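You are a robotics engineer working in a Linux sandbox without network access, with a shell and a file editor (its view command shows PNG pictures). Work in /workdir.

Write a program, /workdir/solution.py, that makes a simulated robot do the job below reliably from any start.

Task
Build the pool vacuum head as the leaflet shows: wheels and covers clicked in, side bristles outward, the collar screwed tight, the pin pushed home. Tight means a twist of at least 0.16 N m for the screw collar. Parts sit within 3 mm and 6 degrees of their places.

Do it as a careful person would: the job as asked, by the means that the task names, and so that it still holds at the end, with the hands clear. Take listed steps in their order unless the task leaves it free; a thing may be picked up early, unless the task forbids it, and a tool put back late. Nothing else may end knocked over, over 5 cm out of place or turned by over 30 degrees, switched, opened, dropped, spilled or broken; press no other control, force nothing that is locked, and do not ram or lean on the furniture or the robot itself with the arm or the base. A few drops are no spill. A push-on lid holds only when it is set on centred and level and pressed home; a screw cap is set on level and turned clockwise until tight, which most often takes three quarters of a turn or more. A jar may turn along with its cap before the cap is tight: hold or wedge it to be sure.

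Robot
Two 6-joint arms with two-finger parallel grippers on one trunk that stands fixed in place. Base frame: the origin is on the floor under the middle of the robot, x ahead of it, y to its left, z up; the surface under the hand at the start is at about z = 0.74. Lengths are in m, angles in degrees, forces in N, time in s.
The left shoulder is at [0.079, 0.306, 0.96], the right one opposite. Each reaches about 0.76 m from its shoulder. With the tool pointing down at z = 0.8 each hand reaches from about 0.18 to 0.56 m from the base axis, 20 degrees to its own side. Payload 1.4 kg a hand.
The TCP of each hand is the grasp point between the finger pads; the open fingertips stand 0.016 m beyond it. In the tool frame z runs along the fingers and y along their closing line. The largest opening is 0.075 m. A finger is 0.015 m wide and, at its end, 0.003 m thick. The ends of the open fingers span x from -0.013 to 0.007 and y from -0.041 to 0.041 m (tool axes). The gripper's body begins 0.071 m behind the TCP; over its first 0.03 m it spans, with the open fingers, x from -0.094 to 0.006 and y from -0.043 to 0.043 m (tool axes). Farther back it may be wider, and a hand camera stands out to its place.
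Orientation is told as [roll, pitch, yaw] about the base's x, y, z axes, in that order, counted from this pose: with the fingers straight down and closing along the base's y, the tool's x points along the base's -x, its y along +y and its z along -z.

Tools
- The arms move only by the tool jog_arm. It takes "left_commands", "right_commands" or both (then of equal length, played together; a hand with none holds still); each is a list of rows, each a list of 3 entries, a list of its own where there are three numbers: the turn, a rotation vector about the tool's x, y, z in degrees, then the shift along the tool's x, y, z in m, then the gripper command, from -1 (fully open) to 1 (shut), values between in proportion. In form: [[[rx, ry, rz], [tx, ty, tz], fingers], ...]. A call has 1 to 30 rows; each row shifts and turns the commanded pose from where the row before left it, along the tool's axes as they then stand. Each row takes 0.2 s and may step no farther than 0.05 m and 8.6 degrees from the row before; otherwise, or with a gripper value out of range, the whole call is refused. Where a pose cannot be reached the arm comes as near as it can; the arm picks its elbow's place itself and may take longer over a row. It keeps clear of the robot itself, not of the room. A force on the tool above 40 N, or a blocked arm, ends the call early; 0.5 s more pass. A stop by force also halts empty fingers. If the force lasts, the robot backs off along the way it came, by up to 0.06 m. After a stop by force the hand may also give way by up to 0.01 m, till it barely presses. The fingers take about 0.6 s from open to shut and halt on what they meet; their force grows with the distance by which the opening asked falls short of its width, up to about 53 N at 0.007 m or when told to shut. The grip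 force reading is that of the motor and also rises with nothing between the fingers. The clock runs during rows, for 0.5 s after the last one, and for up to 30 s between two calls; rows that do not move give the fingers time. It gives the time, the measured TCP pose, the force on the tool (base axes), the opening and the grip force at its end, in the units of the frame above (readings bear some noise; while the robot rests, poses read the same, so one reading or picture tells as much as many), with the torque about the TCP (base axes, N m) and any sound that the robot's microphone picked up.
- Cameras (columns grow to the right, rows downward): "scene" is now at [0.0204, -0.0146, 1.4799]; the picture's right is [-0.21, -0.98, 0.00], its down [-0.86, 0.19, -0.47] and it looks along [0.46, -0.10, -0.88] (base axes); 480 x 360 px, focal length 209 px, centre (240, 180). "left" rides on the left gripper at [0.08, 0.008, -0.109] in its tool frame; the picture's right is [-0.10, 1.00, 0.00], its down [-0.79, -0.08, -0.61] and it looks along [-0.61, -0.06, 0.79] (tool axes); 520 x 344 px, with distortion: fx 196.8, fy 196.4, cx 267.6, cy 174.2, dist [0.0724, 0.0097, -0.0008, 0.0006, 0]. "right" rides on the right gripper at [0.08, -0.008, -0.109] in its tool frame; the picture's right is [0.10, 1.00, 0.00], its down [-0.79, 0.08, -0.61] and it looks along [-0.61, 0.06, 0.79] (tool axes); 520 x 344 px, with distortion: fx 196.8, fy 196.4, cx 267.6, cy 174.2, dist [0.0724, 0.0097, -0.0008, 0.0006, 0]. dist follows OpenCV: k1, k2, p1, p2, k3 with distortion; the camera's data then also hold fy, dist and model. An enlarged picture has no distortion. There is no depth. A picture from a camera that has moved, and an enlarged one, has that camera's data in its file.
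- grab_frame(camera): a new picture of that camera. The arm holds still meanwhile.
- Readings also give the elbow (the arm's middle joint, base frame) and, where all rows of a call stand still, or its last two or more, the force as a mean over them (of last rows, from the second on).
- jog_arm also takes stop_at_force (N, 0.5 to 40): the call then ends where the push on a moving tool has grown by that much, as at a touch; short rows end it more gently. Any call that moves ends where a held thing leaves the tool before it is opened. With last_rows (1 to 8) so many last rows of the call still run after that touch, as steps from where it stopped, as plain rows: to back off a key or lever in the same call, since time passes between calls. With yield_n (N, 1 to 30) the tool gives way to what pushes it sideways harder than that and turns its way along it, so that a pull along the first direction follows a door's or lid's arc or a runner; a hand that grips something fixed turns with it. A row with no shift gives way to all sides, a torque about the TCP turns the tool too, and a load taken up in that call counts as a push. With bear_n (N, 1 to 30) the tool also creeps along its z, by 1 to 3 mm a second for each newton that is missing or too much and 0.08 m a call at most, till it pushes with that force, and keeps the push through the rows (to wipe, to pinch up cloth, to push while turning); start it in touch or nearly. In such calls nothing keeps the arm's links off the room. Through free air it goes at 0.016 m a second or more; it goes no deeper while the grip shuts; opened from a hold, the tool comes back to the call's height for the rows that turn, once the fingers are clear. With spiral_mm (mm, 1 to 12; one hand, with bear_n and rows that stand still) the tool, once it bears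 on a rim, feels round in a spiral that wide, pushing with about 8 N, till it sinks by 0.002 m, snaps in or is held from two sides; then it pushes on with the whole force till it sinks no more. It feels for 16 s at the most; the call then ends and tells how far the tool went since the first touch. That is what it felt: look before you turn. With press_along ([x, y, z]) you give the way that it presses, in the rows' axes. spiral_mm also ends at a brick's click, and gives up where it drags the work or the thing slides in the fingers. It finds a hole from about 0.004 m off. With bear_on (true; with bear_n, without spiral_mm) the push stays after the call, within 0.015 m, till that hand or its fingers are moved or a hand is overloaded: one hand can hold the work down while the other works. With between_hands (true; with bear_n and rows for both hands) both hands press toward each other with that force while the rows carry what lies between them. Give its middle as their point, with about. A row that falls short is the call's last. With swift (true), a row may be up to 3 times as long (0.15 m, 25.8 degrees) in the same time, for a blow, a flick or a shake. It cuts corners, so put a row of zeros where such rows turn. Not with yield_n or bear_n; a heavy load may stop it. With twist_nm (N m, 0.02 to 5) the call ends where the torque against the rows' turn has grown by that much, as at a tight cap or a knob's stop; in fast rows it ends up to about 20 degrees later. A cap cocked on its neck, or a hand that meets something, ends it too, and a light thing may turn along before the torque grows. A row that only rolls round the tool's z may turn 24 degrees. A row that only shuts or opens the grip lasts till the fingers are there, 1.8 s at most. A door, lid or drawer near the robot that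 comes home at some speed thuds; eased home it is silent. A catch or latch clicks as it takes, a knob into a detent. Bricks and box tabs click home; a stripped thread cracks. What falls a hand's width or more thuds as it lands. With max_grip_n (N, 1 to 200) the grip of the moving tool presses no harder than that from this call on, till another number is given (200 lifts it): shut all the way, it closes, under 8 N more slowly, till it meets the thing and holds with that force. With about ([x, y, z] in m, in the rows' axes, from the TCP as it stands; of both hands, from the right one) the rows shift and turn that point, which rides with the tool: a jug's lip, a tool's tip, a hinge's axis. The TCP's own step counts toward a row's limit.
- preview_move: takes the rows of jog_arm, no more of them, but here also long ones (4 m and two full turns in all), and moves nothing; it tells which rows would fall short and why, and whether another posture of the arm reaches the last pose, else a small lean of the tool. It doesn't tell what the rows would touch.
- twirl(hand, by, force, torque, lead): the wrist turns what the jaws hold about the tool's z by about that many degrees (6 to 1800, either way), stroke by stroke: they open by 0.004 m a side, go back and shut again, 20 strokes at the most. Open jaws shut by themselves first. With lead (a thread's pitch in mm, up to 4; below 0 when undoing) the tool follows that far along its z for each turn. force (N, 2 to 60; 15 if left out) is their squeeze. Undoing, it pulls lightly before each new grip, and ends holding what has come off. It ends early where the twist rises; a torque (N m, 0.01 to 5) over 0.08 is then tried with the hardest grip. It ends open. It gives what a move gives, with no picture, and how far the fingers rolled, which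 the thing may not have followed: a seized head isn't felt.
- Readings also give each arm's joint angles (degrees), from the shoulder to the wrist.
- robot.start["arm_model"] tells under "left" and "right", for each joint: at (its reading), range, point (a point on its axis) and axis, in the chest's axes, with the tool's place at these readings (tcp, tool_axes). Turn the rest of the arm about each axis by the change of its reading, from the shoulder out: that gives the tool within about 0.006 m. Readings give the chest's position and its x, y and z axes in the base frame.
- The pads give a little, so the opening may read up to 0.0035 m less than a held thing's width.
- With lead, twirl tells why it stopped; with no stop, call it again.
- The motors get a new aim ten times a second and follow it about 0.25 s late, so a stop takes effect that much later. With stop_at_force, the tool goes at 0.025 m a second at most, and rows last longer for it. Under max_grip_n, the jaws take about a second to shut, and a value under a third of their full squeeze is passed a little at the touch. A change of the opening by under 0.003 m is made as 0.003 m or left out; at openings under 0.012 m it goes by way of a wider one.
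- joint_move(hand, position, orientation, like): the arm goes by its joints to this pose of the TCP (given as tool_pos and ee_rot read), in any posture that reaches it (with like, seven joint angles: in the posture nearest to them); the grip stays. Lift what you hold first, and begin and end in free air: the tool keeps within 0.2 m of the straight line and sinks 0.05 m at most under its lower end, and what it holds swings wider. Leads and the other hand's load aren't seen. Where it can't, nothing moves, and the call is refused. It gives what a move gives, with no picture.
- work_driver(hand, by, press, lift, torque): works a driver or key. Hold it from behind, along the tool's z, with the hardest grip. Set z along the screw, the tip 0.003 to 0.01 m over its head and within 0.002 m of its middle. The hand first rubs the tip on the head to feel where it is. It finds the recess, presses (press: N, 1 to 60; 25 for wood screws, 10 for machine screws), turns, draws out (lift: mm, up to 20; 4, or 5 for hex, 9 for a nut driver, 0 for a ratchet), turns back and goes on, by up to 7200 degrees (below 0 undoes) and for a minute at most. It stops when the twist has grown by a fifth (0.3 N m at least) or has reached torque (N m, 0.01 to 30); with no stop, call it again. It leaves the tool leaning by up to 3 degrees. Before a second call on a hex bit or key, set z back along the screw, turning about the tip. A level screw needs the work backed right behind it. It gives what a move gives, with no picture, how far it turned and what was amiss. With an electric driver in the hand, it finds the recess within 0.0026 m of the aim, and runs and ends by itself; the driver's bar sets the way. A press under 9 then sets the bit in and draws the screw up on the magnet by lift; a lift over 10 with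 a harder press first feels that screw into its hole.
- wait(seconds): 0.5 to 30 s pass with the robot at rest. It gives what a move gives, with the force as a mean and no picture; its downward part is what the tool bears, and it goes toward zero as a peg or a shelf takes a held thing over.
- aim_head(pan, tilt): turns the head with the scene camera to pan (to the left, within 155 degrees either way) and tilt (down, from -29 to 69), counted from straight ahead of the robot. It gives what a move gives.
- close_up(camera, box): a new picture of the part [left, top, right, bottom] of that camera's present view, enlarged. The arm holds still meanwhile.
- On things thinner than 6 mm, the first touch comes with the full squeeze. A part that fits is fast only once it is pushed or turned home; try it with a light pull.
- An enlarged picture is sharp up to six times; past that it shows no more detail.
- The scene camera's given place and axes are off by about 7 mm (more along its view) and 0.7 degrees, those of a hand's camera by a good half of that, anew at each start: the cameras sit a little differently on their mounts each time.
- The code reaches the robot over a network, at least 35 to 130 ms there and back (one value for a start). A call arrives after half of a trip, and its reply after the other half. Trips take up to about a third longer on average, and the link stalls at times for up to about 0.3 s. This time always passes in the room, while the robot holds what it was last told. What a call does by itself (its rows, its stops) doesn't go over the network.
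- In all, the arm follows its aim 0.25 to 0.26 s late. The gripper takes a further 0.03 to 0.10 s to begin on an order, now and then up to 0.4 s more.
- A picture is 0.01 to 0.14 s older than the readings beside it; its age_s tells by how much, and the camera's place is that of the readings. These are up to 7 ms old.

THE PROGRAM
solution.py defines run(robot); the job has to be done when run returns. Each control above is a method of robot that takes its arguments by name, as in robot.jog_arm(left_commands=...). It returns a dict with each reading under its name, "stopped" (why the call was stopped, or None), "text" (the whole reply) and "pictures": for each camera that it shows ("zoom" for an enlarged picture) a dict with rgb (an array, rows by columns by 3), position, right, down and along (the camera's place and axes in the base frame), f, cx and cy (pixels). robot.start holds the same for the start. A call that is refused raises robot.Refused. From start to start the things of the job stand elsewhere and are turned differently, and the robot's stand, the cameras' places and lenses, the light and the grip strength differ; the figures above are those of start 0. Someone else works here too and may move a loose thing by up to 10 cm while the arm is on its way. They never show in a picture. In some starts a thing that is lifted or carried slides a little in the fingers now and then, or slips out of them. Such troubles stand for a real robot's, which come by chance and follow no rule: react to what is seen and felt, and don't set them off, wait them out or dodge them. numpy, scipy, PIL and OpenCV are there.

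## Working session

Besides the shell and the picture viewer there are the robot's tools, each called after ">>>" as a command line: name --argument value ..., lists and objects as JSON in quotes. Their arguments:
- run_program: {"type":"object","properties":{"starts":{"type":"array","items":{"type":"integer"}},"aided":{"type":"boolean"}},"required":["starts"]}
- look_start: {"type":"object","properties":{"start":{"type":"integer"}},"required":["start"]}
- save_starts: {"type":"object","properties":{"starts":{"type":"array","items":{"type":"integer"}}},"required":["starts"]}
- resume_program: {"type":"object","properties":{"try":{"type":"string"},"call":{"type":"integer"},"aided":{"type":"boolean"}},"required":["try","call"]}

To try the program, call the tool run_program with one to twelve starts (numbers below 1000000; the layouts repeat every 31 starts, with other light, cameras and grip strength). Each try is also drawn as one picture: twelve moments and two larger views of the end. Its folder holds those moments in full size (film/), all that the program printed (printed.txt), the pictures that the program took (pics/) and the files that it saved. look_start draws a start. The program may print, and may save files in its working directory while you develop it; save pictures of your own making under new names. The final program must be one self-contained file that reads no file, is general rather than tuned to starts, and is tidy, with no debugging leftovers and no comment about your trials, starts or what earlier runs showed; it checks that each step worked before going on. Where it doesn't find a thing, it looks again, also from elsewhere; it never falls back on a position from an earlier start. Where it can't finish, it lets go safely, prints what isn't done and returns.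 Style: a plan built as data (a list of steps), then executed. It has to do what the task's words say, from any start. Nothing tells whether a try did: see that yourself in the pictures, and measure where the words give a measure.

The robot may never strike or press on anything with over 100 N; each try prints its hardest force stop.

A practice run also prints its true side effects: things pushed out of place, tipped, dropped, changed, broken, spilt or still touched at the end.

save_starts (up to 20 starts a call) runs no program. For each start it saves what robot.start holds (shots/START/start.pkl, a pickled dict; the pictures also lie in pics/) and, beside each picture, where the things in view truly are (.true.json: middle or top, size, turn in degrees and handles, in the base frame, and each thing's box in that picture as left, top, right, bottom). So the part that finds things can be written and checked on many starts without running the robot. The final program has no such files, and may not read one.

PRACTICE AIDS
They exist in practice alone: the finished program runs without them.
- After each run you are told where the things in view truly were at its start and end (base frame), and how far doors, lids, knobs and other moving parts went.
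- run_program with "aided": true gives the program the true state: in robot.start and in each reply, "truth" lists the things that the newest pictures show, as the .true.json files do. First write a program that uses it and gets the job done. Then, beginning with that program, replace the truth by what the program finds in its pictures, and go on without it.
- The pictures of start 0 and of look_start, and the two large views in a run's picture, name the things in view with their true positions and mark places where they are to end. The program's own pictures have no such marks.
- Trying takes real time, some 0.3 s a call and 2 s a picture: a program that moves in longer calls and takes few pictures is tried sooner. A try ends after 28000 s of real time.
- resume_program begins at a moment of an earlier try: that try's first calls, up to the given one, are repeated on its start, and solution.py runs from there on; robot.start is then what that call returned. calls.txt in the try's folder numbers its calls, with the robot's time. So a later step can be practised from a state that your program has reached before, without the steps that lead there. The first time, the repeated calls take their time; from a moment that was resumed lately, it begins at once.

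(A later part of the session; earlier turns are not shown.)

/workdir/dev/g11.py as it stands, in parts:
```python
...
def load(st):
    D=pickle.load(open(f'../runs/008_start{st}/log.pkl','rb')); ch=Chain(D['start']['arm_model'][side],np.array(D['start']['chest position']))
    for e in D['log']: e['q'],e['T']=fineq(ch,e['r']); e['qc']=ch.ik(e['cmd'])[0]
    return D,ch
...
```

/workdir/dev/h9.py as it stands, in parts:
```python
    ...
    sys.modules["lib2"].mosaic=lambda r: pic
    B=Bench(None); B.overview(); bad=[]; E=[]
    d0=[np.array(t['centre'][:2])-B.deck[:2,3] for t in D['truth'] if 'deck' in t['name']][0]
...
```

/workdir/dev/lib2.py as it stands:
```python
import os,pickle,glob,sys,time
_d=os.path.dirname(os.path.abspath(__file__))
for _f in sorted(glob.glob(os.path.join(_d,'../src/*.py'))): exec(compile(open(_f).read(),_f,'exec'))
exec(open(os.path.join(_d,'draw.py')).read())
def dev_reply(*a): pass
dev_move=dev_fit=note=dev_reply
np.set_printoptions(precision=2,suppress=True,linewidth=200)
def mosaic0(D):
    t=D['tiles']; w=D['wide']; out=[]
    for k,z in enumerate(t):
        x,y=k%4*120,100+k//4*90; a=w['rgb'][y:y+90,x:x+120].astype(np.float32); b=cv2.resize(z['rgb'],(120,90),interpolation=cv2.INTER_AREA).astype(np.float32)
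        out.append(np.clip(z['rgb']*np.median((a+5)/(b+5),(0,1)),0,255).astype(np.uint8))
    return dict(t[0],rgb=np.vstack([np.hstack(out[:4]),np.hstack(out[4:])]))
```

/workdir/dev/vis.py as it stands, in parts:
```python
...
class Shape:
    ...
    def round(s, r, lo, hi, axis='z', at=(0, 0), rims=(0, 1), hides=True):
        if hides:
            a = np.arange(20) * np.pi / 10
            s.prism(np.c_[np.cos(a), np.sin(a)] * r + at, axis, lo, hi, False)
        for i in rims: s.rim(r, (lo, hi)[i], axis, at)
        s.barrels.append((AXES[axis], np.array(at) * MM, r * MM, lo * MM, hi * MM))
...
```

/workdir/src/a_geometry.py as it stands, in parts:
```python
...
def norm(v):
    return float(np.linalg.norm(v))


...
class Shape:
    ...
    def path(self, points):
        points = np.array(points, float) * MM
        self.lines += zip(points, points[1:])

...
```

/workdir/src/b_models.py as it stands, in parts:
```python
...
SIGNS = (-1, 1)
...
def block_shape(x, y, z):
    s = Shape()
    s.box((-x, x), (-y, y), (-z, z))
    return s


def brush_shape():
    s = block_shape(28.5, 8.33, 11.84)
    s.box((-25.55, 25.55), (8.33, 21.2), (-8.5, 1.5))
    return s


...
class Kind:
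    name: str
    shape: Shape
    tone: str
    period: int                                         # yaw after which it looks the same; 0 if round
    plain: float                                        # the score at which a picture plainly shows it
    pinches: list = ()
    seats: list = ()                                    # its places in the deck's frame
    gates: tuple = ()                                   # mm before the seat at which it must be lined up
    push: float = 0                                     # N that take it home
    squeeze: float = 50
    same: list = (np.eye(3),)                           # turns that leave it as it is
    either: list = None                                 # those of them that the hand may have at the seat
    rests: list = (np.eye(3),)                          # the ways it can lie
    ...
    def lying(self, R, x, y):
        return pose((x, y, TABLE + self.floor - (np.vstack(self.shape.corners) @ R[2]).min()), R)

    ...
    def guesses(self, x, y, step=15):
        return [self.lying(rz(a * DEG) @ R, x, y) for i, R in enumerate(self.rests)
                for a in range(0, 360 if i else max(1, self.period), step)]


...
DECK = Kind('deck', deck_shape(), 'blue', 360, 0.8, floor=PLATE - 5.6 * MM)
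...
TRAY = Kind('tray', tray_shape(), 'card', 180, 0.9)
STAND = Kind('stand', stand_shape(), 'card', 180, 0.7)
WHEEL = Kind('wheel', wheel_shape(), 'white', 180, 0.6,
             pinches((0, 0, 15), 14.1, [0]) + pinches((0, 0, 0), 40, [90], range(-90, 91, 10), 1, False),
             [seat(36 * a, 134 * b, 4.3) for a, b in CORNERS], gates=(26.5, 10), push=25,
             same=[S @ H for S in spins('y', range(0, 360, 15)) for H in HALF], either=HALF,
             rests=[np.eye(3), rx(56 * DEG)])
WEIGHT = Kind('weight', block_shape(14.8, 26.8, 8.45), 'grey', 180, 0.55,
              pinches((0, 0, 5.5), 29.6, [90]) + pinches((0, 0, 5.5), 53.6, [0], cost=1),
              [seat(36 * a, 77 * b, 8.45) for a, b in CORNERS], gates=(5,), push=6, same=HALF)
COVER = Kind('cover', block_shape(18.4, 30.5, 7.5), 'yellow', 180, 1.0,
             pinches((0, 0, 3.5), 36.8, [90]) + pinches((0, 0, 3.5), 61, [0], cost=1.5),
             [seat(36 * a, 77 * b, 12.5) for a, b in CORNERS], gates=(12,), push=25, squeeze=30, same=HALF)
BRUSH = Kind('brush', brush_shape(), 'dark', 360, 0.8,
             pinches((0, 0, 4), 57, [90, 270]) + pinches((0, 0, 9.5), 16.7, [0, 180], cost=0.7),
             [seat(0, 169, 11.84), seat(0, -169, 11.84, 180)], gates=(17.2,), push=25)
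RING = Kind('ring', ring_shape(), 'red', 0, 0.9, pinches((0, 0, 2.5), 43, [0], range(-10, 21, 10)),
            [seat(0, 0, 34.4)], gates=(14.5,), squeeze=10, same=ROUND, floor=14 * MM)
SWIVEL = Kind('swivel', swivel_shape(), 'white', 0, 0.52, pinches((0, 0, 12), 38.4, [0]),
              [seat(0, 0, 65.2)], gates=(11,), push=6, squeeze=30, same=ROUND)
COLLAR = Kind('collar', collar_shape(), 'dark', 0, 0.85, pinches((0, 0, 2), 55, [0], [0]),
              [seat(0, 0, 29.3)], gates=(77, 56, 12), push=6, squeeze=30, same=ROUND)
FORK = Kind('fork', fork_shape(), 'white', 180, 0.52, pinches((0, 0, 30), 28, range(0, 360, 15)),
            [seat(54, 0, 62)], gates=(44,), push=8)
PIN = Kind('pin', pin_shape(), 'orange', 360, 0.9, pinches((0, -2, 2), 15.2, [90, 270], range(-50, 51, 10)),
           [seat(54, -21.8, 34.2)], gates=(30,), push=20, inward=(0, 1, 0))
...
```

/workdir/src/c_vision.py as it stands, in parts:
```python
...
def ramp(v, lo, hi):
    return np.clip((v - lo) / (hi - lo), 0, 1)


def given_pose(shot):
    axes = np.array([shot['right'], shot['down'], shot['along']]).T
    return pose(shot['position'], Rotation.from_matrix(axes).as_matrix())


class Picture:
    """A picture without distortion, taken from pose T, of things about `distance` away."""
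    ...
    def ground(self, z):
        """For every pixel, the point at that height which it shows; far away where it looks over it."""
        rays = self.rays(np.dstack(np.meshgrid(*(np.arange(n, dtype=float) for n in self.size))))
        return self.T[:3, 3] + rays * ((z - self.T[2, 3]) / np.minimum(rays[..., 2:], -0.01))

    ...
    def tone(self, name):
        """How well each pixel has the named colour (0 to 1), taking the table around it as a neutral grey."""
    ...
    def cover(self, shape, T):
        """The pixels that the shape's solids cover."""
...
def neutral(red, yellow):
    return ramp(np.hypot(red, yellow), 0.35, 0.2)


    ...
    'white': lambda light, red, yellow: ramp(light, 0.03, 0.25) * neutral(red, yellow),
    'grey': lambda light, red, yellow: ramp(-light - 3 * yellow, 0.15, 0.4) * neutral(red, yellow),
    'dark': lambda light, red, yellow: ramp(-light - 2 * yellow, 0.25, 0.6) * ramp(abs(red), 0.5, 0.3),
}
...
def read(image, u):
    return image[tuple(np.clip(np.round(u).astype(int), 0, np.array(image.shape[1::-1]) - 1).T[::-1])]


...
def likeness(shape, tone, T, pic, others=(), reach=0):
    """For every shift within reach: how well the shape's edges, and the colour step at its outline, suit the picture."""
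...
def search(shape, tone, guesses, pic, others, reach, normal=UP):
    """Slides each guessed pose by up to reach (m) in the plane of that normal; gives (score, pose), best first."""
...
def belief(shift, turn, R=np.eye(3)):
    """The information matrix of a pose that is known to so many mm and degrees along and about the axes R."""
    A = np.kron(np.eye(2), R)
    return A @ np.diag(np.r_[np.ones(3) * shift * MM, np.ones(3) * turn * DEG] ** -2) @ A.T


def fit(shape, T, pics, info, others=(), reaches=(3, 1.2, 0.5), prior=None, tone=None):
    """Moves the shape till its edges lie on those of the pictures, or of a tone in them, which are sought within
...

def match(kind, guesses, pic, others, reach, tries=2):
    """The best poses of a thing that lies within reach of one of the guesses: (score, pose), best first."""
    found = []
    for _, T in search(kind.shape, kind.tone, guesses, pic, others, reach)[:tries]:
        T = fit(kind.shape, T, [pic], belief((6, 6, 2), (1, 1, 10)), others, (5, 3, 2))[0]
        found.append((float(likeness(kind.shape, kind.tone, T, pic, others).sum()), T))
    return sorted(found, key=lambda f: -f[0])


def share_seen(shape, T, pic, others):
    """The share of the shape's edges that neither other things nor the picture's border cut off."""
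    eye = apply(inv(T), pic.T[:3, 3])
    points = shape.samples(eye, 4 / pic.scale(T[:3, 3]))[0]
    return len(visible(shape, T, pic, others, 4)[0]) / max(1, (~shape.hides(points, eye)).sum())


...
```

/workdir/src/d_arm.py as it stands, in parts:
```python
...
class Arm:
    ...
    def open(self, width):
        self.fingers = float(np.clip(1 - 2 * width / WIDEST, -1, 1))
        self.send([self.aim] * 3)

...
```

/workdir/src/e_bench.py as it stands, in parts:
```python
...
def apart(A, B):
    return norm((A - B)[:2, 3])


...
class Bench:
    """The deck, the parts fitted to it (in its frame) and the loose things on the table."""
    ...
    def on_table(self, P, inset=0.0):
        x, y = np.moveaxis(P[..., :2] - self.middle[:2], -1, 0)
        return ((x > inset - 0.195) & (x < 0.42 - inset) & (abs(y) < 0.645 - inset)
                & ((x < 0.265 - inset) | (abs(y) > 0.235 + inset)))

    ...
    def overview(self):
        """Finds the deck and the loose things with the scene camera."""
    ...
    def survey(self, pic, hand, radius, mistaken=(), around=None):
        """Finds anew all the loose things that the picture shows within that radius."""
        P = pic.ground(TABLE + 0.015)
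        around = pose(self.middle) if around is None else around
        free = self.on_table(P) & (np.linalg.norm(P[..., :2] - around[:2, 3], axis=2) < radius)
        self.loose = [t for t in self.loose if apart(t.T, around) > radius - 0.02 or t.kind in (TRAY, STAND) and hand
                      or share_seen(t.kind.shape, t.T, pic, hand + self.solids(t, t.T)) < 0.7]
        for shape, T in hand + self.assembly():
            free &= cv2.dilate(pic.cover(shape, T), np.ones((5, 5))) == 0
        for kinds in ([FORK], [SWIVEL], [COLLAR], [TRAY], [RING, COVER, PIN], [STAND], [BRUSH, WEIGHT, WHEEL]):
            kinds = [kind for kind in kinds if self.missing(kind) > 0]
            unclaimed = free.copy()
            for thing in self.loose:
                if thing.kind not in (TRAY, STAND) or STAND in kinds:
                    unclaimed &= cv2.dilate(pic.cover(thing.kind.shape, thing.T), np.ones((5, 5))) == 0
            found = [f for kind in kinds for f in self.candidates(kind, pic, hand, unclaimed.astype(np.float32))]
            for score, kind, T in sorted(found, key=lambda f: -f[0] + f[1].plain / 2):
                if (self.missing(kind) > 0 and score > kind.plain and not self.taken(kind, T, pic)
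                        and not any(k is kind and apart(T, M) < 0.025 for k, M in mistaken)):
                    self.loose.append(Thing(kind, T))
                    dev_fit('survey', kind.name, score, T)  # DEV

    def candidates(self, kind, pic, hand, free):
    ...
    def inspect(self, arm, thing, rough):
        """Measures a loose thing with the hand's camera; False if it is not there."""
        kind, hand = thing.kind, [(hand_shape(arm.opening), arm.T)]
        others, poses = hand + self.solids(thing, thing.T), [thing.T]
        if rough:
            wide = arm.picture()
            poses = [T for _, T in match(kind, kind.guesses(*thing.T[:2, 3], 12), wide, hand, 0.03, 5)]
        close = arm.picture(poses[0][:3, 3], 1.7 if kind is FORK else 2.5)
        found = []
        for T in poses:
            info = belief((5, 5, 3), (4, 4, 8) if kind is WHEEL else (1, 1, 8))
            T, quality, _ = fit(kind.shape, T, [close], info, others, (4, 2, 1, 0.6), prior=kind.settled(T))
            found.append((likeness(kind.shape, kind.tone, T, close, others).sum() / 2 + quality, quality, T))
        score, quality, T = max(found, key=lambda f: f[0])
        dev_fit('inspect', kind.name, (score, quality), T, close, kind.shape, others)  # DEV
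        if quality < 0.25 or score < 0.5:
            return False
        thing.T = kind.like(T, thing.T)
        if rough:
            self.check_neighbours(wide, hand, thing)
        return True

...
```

View /workdir/tmp/a.png

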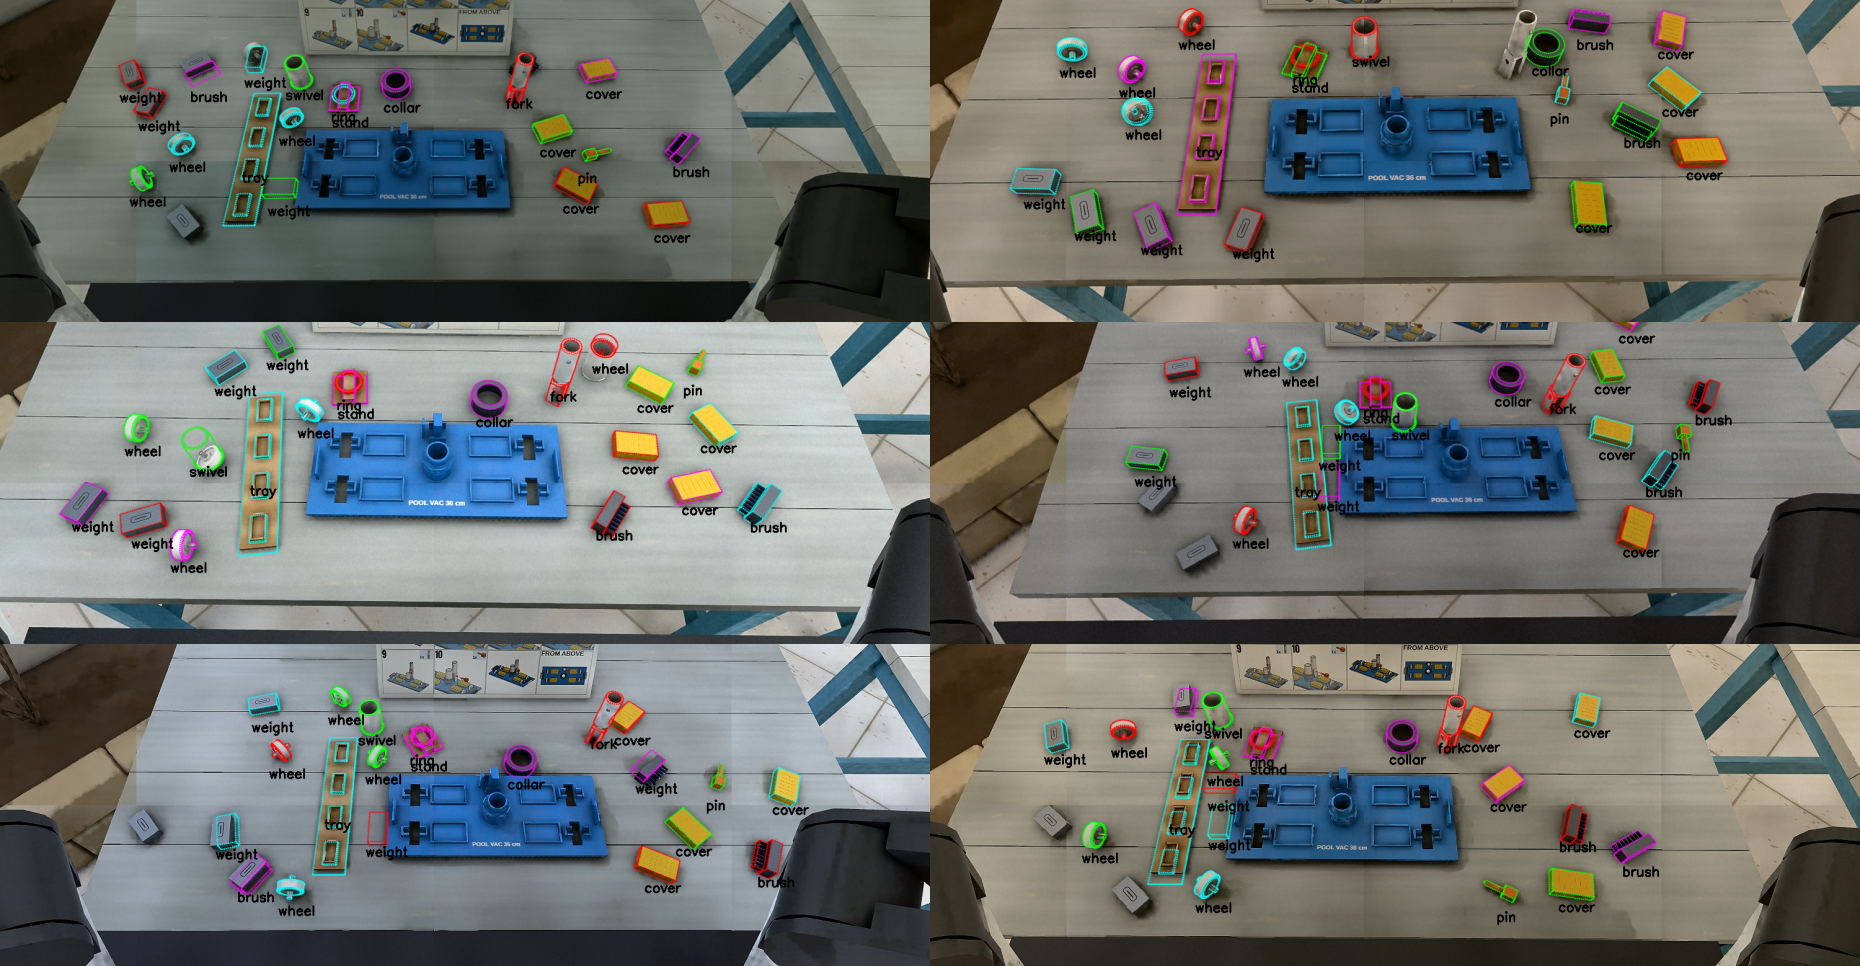

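```bash
cd /workdir/dev; cat > h10.py <<'EOF'
from lib2 import *
import lib2
names={'weight cover':'cover','fork pin':'pin','vacuum wheel':'wheel','ballast weight':'weight','slip ring':'ring','hose swivel':'swivel','side brush':'brush','pole fork':'fork','vacuum head deck':'deck'}
K={k.name:k for k in PARTS}; OUT={}
for st in (31,33,34,35,37,38,40,41,43,45,47,49):
    D=pickle.load(open(f'../runs/009_start{st}/scene.pkl','rb')); m=mosaic0(D); pic=Picture(m,given_pose(m),.85)
    lib2.mosaic=lambda r: pic; B=Bench(None); B.survey=lambda *a:0; B.overview()
    tr=list({(t['name'],tuple(t['centre'])):t for t in D['truth']}.values()); d0=[np.array(t['centre'][:2])-B.deck[:2,3] for t in tr if 'deck' in t['name']][0]
    L=[]
    for t in tr:
        k=K.get(names[t['name']])
        if k not in(WEIGHT,BRUSH,WHEEL,SWIVEL,FORK): continue
        xy=np.array(t['centre'][:2])-d0; G=k.guesses(*xy,8)
        if k is WEIGHT: G=[k.lying(rz((t['yaw']+90)*DEG),*xy)]
        R=[fit(k.shape,T,[pic],belief((6,6,2),(1,1,10)),(),(5,3,2)) for _,T in search(k.shape,k.tone,G,pic,(),.022)[:5]]
        T,q,_=max(R,key=lambda r:r[1]); L.append((k.name,T,q))
    OUT[st]=(pic.T,B.deck,L); pic.tone('grey'); rel=np.dstack(pic.maps['relative']); rel[...,1]=-rel[...,1]-rel[...,2]; s=''
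    for n in('weight','brush','wheel','swivel'):
        A=[];O=[]
        for nn,T,q in L:
            if nn==n: M=pic.cover(K[n].shape,T); A.append(rel[cv2.erode(M,np.ones((5,5)))>0]); O.append(rel[(cv2.dilate(M,np.ones((11,11)))>0)&(cv2.dilate(M,np.ones((5,5)))==0)])
        if A: A=np.vstack(A);O=np.vstack(O); f=lambda X,c:' '.join('%3d'%v for v in np.percentile(X[:,c],[15,50,85])*100); s+=' | %s L %s B %s'%(n[:2],f(A,0),f(A,1))+(' out L %s B %s'%(f(O,0),f(O,1)) if n=='weight' else '')
    print(st,s)
pickle.dump(OUT,open('../tmp/h10.pkl','wb'))
for n in K: print(n,np.percentile([q for v in OUT.values() for nn,T,q in v[2] if nn==n]or[0],[0,10,50]))
EOF
python h10.py
```

```text
31  | we L -83 -13  -7 B   9  12  13 out L -39 -16  -5 B  -3   0   0 | br L -181 -127 -43 B   0   7   9 | wh L -25  15  30 B  -5  -2   0 | sw L -69  -7  10 B  -9  -3  -1
33  | we L -99 -10   1 B   7  10  14 out L -44 -12  -2 B  -2   0   4 | br L -203 -86 -40 B   8  14  40 | wh L -59  -9  33 B -12  -4  -1 | sw L -110 -11  13 B -15  -2   0
34  | we L -108 -19   2 B   6  10  12 out L -43 -16  -4 B  -2   0   3 | br L -181 -53  12 B  -2  11  45 | wh L -91 -25  28 B -11  -2   3 | sw L -89  -6  11 B -10  -3  -1
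35  | we L -71  -6   4 B   4   9  11 out L -82 -33 -13 B -15  -4   0 | br L -188 -105 -56 B  -5   6  15 | wh L -99 -31  32 B -41  -6   0 | sw L -80   1  18 B -23  -2   1
37  | we L -100 -39  -5 B  -2   9  10 out L -54 -16  -1 B  -2   0   8 | br L -168 -75 -39 B   9  11  20 | wh L -55   0  35 B  -6  -3   0 | sw L -84  -6  14 B -14  -2   0
38  | we L -88 -35 -21 B  13  15  17 out L -31 -15  -3 B  -1   0   0 | br L -176 -90 -38 B   8  17  92 | wh L -34   8  24 B  -5  -3   0 | sw L -71 -13   2 B  -4  -2  -1
40  | we L -86 -21 -12 B  10  13  15 out L -47 -19  -6 B  -3   0   0 | br L -212 -130 -42 B   8  15  81 | wh L -48  -2  34 B  -9  -3   0 | sw L -91  -9   9 B -17  -2   0
41  | we L -105 -13  -1 B   0   8  10 out L -40 -14  -3 B  -2   0   4 | br L -199 -102 -44 B   8  10  62 | wh L -44  15  37 B  -7  -3  -1 | sw L -103 -37  -1 B -20   4  11
43  | we L -98 -13   7 B  -5   9  11 out L -51 -14  -3 B  -5   0   4 | br L -206 -140 -63 B -12   6  39 | wh L -37   7  30 B  -7  -2   0 | sw L -82 -14  12 B -22  -2   0
45  | we L -93  -8   0 B   9  11  16 out L -68 -23 -10 B  -5   0   0 | br L -222 -139 -39 B  11  31  64 | wh L -49  18  36 B  -8  -4  -2 | sw L -88  -5  14 B -10  -2  -1
47  | we L -94 -12  -1 B   1   8   9 out L -63 -20  -5 B  -5   0   1 | br L -178 -89 -44 B   2   8  22 | wh L -55   4  29 B -10  -4   1 | sw L -101 -32  -1 B -24   0   3
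49  | we L -89 -20   4 B  -1   6   9 out L -49 -14  -2 B  -4   0   2 | br L -204 -62 -45 B  -8   6  31 | wh L -73   1  32 B -19  -2   0 | sw L -95 -12   6 B -26  -5  -3
wheel [0.39 0.43 0.48]
weight [0.21 0.29 0.53]
cover [0. 0. 0.]
brush [0.36 0.53 0.6 ]
ring [0. 0. 0.]
swivel [0.42 0.47 0.53]
collar [0. 0. 0.]
fork [0.48 0.5  0.54]
pin [0. 0. 0.]
```

```bash
cd /workdir && python - <<'EOF'
s=open('src/c_vision.py').read()
s=s.replace("ramp(-light - 3 * yellow, 0.15, 0.4) * neutral(red, yellow)","ramp(-red - yellow, 0.025, 0.065) * neutral(red, yellow) * ramp(light, -1.4, -1)")
s=s.replace("ramp(-light - 2 * yellow, 0.25, 0.6) * ramp(abs(red), 0.5, 0.3)","ramp(-light - 2 * yellow, 0.3, 0.7) * ramp(red, 0.5, 0.3)")
open('src/c_vision.py','w').write(s)
s=open('src/b_models.py').read()
s=s.replace('''def brush_shape():''','''def weight_shape():
    s = block_shape(14.8, 26.8, 8.45)
    for c in SIGNS:
        s.path([(4.8 * c, -10, 8.45), (4.8 * c, 10, 8.45)])
    return s


def brush_shape():''').replace("Kind('weight', block_shape(14.8, 26.8, 8.45)","Kind('weight', weight_shape()")
open('src/b_models.py','w').write(s)
EOF
cd dev; cat > h11.py <<'EOF'
from lib2 import *
import lib2
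names={'weight cover':'cover','fork pin':'pin','vacuum wheel':'wheel','ballast weight':'weight','slip ring':'ring','hose swivel':'swivel','side brush':'brush','pole fork':'fork','vacuum head deck':'deck'}
OUT=[]
for st in map(int,sys.argv[2:]):
    D=pickle.load(open(f'../runs/009_start{st}/scene.pkl','rb')); m=mosaic0(D); pic=Picture(m,given_pose(m),.85)
    lib2.mosaic=lambda r: pic; B=Bench(None); B.survey=lambda *a:0; B.overview()
    tr=D['truth']+[t for f in glob.glob(f'../shots/{st-31}/pics/*.true.json') for t in (lambda j:j if isinstance(j,list) else [v for v in j.values() if isinstance(v,list) and v and isinstance(v[0],dict)][0] if any(isinstance(v,list) and v and isinstance(v[0],dict) for v in j.values()) else [])(__import__('json').load(open(f)))]
    d0=[np.array(t['centre'][:2])-B.deck[:2,3] for t in tr if 'deck' in t['name']][0]
    free=(B.on_table(pic.ground(.755))&(cv2.dilate(pic.cover(DECK.shape,B.deck),np.ones((5,5)))==0)).astype(np.float32)
    for k in(FORK,SWIVEL,WHEEL,WEIGHT,BRUSH):
        seen=[]
        for sc,_,T in sorted(B.candidates(k,pic,[],free),key=lambda c:-c[0]):
            if any(apart(T,S)<.015 for S in seen): continue
            seen.append(T); e,c=likeness(k.shape,k.tone,T,pic).ravel(); M=pic.cover(k.shape,T)>0; q=fit(k.shape,T,[pic],belief(1,1),(),(2,))[1]
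            near=min(tr,key=lambda t:norm(T[:2,3]+d0-t['centre'][:2])); dd=norm(T[:2,3]+d0-near['centre'][:2])
            OUT.append((st,k.name,names[near['name']] if dd<.028 else '-',e,c,pic.tone(k.tone)[M].mean(),q))
        n=len({tuple(t['centre']) for t in tr if names[t['name']]==k.name}); got=sum(o[0]==st and o[1]==o[2]==k.name for o in OUT)
        if got<n: print(st,k.name,got,n)
pickle.dump(OUT,open(f'../tmp/h11_{sys.argv[1]}.pkl','wb'))
EOF
(OMP_NUM_THREADS=1 python h11.py 1 31 33 34 35 37 38 > ../tmp/o1.txt 2>&1 &  OMP_NUM_THREADS=1 python h11.py 2 40 41 43 45 47 49 > ../tmp/o2.txt 2>&1; wait); cat ../tmp/o1.txt ../tmp/o2.txt
cat > h12.py <<'EOF'
import pickle,numpy as np
np.set_printoptions(precision=2,suppress=True,linewidth=200)
O=pickle.load(open('../tmp/h11_1.pkl','rb'))+pickle.load(open('../tmp/h11_2.pkl','rb'))
for k in('fork','swivel','wheel','weight','brush'):
    T=np.array([o[3:] for o in O if o[1]==k and o[2]==k]); F=[o for o in O if o[1]==k and o[2]!=k]
    print(k,len(T),'true e,c,fill,q  min',T.min(0),'p15',np.percentile(T,15,axis=0),'med',np.median(T,0))
    print('    false',[(o[0],o[2],*np.round(o[3:],2).tolist()) for o in sorted(F,key=lambda o:-o[3]-o[6]-.5*o[4])[:5]])
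EOF
python h12.py
```

```text
33 wheel 2 3
34 swivel 1 2
34 wheel 3 4
34 brush 1 2
37 weight 4 5
41 fork 1 2
41 swivel 1 2
41 wheel 3 4
41 weight 4 5
43 wheel 3 5
43 brush 2 3
47 swivel 1 2
47 weight 4 5
47 brush 2 3
fork 12 true e,c,fill,q  min [0.4  0.15 0.09 0.39] p15 [0.44 0.24 0.14 0.42] med [0.5  0.38 0.24 0.46]
    false [(37, 'wheel', 0.27, 0.31, 0.16, 0.28), (47, '-', 0.31, 0.03, 0.04, 0.35), (34, '-', 0.34, -0.05, 0.0, 0.34), (41, 'swivel', 0.26, 0.21, 0.06, 0.29), (43, '-', 0.27, 0.07, 0.11, 0.26)]
swivel 12 true e,c,fill,q  min [0.44 0.09 0.07 0.47] p15 [0.5  0.14 0.09 0.48] med [0.55 0.22 0.17 0.52]
    false [(43, 'wheel', 0.39, 0.33, 0.23, 0.3), (47, '-', 0.49, 0.0, 0.0, 0.33), (33, 'weight', 0.5, 0.01, 0.08, 0.28), (43, 'weight', 0.49, 0.01, 0.11, 0.27), (34, '-', 0.45, -0.0, 0.0, 0.3)]
wheel 37 true e,c,fill,q  min [0.18 0.17 0.21 0.21] p15 [0.47 0.27 0.29 0.41] med [0.57 0.38 0.37 0.47]
    false [(41, '-', 0.73, 0.55, 0.31, 0.61), (43, '-', 0.66, 0.37, 0.36, 0.52), (47, '-', 0.59, 0.41, 0.34, 0.51), (35, '-', 0.62, 0.37, 0.27, 0.48), (49, '-', 0.63, 0.33, 0.24, 0.48)]
weight 49 true e,c,fill,q  min [0.24 0.09 0.27 0.2 ] p15 [0.52 0.47 0.71 0.51] med [0.62 0.68 0.83 0.58]
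    false [(41, '-', 0.45, 0.47, 0.13, 0.4), (38, 'brush', 0.36, 0.48, 0.56, 0.43), (31, '-', 0.38, 0.5, 0.41, 0.38), (34, 'brush', 0.41, 0.43, 0.47, 0.39), (38, '-', 0.41, 0.51, 0.45, 0.33)]
brush 23 true e,c,fill,q  min [0.51 0.42 0.79 0.5 ] p15 [0.56 0.49 0.83 0.55] med [0.63 0.57 0.88 0.62]
    false [(47, 'weight', 0.43, 0.42, 0.48, 0.4), (45, 'weight', 0.45, 0.39, 0.44, 0.37), (45, 'weight', 0.43, 0.43, 0.52, 0.37), (35, '-', 0.41, 0.41, 0.83, 0.36), (34, 'weight', 0.42, 0.43, 0.51, 0.33)]
```

```bash
cd /workdir && python - <<'EOF'
import re
s=open('src/c_vision.py').read()
a=s.index("def match("); b=s.index("def share_seen(")
s=s[:a]+'''def rating(kind, T, quality, pic, others):
    """How plainly the picture shows the thing at T: by the fit, the edges, the outline's colour and the inside's."""
    edges, outline = likeness(kind.shape, kind.tone, T, pic, others).ravel()
    inside = pic.cover(kind.shape, T)
    return float(quality + edges + 0.5 * outline + 0.5 * cv2.mean(pic.tone(kind.tone), inside)[0])


def match(kind, guesses, pic, others, reach, tries=3):
    """The best poses of a thing that lies within reach of one of the guesses: (rating, pose), best first."""
    found = []
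    for _, T in search(kind.shape, kind.tone, guesses, pic, others, reach)[:tries]:
        T, quality, _ = fit(kind.shape, T, [pic], belief((6, 6, 2), (1, 1, 10)), others, (5, 3, 2))
        found.append((rating(kind, T, quality, pic, others), T))
    return sorted(found, key=lambda f: -f[0])


'''+s[b:]
open('src/c_vision.py','w').write(s)
s=open('src/b_models.py').read()
for n,v in dict(DECK=1.3,TRAY=1.3,STAND=1.1,WHEEL=.95,WEIGHT=1.35,COVER=1.5,BRUSH=1.45,RING=1.4,SWIVEL=.95,COLLAR=1.45,FORK=.85,PIN=1.4).items():
    s=re.sub(r"(%s = Kind\('\w+', [^']*'\w+', \d+), [\d.]+"%n,r"\1, %s"%v,s)
s=s.replace("# the score at which","# the rating at which")
open('src/b_models.py','w').write(s)
s=open('src/e_bench.py').read()
s=s.replace("found.append((likeness(kind.shape, kind.tone, T, close, others).sum() / 2 + quality, quality, T))","found.append((rating(kind, T, quality, close, others), quality, T))")
s=s.replace("if quality < 0.25 or score < 0.5:","if quality < 0.22 or score < 0.7 * kind.plain:")
s=s.replace("key=lambda f: -f[0] + f[1].plain / 2","key=lambda f: f[1].plain - f[0]")
open('src/e_bench.py','w').write(s)
EOF
cd dev; sed -i 's/^    B=Bench(None); B.overview()/    SC=[]; sys.modules["lib2"].dev_fit=lambda a,n,s,T: SC.append((n,s)); B=Bench(None); B.overview()/; s/,.%.0fs.%(time.time()-t0))/," ".join("%s %.2f"%(k.name[:3],min([s for n,s in SC if n==k.name]+[9])) for k in PARTS+[TRAY,STAND]))/' h9.py
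(OMP_NUM_THREADS=1 python h9.py 31 33 34 35 37 38 > ../tmp/o1.txt 2>&1 &  OMP_NUM_THREADS=1 python h9.py 40 41 43 45 47 49 > ../tmp/o2.txt 2>&1; wait); cat ../tmp/o1.txt ../tmp/o2.txt
```

```text
31 missing ['pin'] wrong [] err 5 7 whe 1.20 wei 1.94 cov 2.42 bru 2.17 rin 2.26 swi 1.26 col 2.45 for 1.09 pin 9.00 tra 1.87 sta 1.55
33 missing [] wrong [] err 4 15 whe 1.22 wei 2.02 cov 2.35 bru 1.93 rin 2.21 swi 1.25 col 2.13 for 1.46 pin 2.05 tra 1.75 sta 1.57
34 missing ['brush'] wrong ['brush', 'brush'] err 3 16 whe 1.20 wei 1.63 cov 2.18 bru 1.93 rin 2.04 swi 1.15 col 2.07 for 1.50 pin 2.13 tra 1.73 sta 1.45
35 missing [] wrong [] err 4 12 whe 1.18 wei 1.58 cov 2.31 bru 1.75 rin 1.94 swi 1.45 col 2.26 for 1.60 pin 2.10 tra 1.75 sta 1.43
37 missing [] wrong [] err 2 14 whe 1.30 wei 1.50 cov 2.43 bru 2.07 rin 2.24 swi 1.48 col 2.22 for 1.27 pin 2.19 tra 1.71 sta 1.47
38 missing [] wrong [] err 7 15 whe 1.33 wei 2.20 cov 2.47 bru 1.93 rin 2.39 swi 1.09 col 2.49 for 1.07 pin 2.21 tra 1.90 sta 1.57
40 missing [] wrong [] err 6 12 whe 1.37 wei 1.97 cov 2.42 bru 1.87 rin 2.31 swi 1.41 col 2.32 for 1.36 pin 2.25 tra 1.85 sta 1.50
41 missing [] wrong [] err 3 19 whe 1.23 wei 1.80 cov 2.39 bru 1.86 rin 2.08 swi 1.14 col 2.33 for 1.18 pin 2.04 tra 1.98 sta 1.46
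43 missing [] wrong [] err 2 13 whe 1.46 wei 1.53 cov 2.38 bru 1.84 rin 2.01 swi 1.43 col 2.18 for 1.20 pin 2.01 tra 1.77 sta 1.51
45 missing [] wrong [] err 2 14 whe 1.04 wei 2.03 cov 2.29 bru 1.81 rin 2.26 swi 1.14 col 2.06 for 1.19 pin 2.12 tra 1.91 sta 1.43
47 missing [] wrong [] err 3 14 whe 1.13 wei 1.56 cov 2.35 bru 1.78 rin 1.80 swi 1.23 col 2.14 for 1.20 pin 2.02 tra 1.71 sta 1.37
49 missing [] wrong [] err 3 15 whe 1.38 wei 1.53 cov 2.46 bru 1.86 rin 2.11 swi 1.22 col 2.22 for 1.47 pin 2.10 tra 1.64 sta 1.47
```

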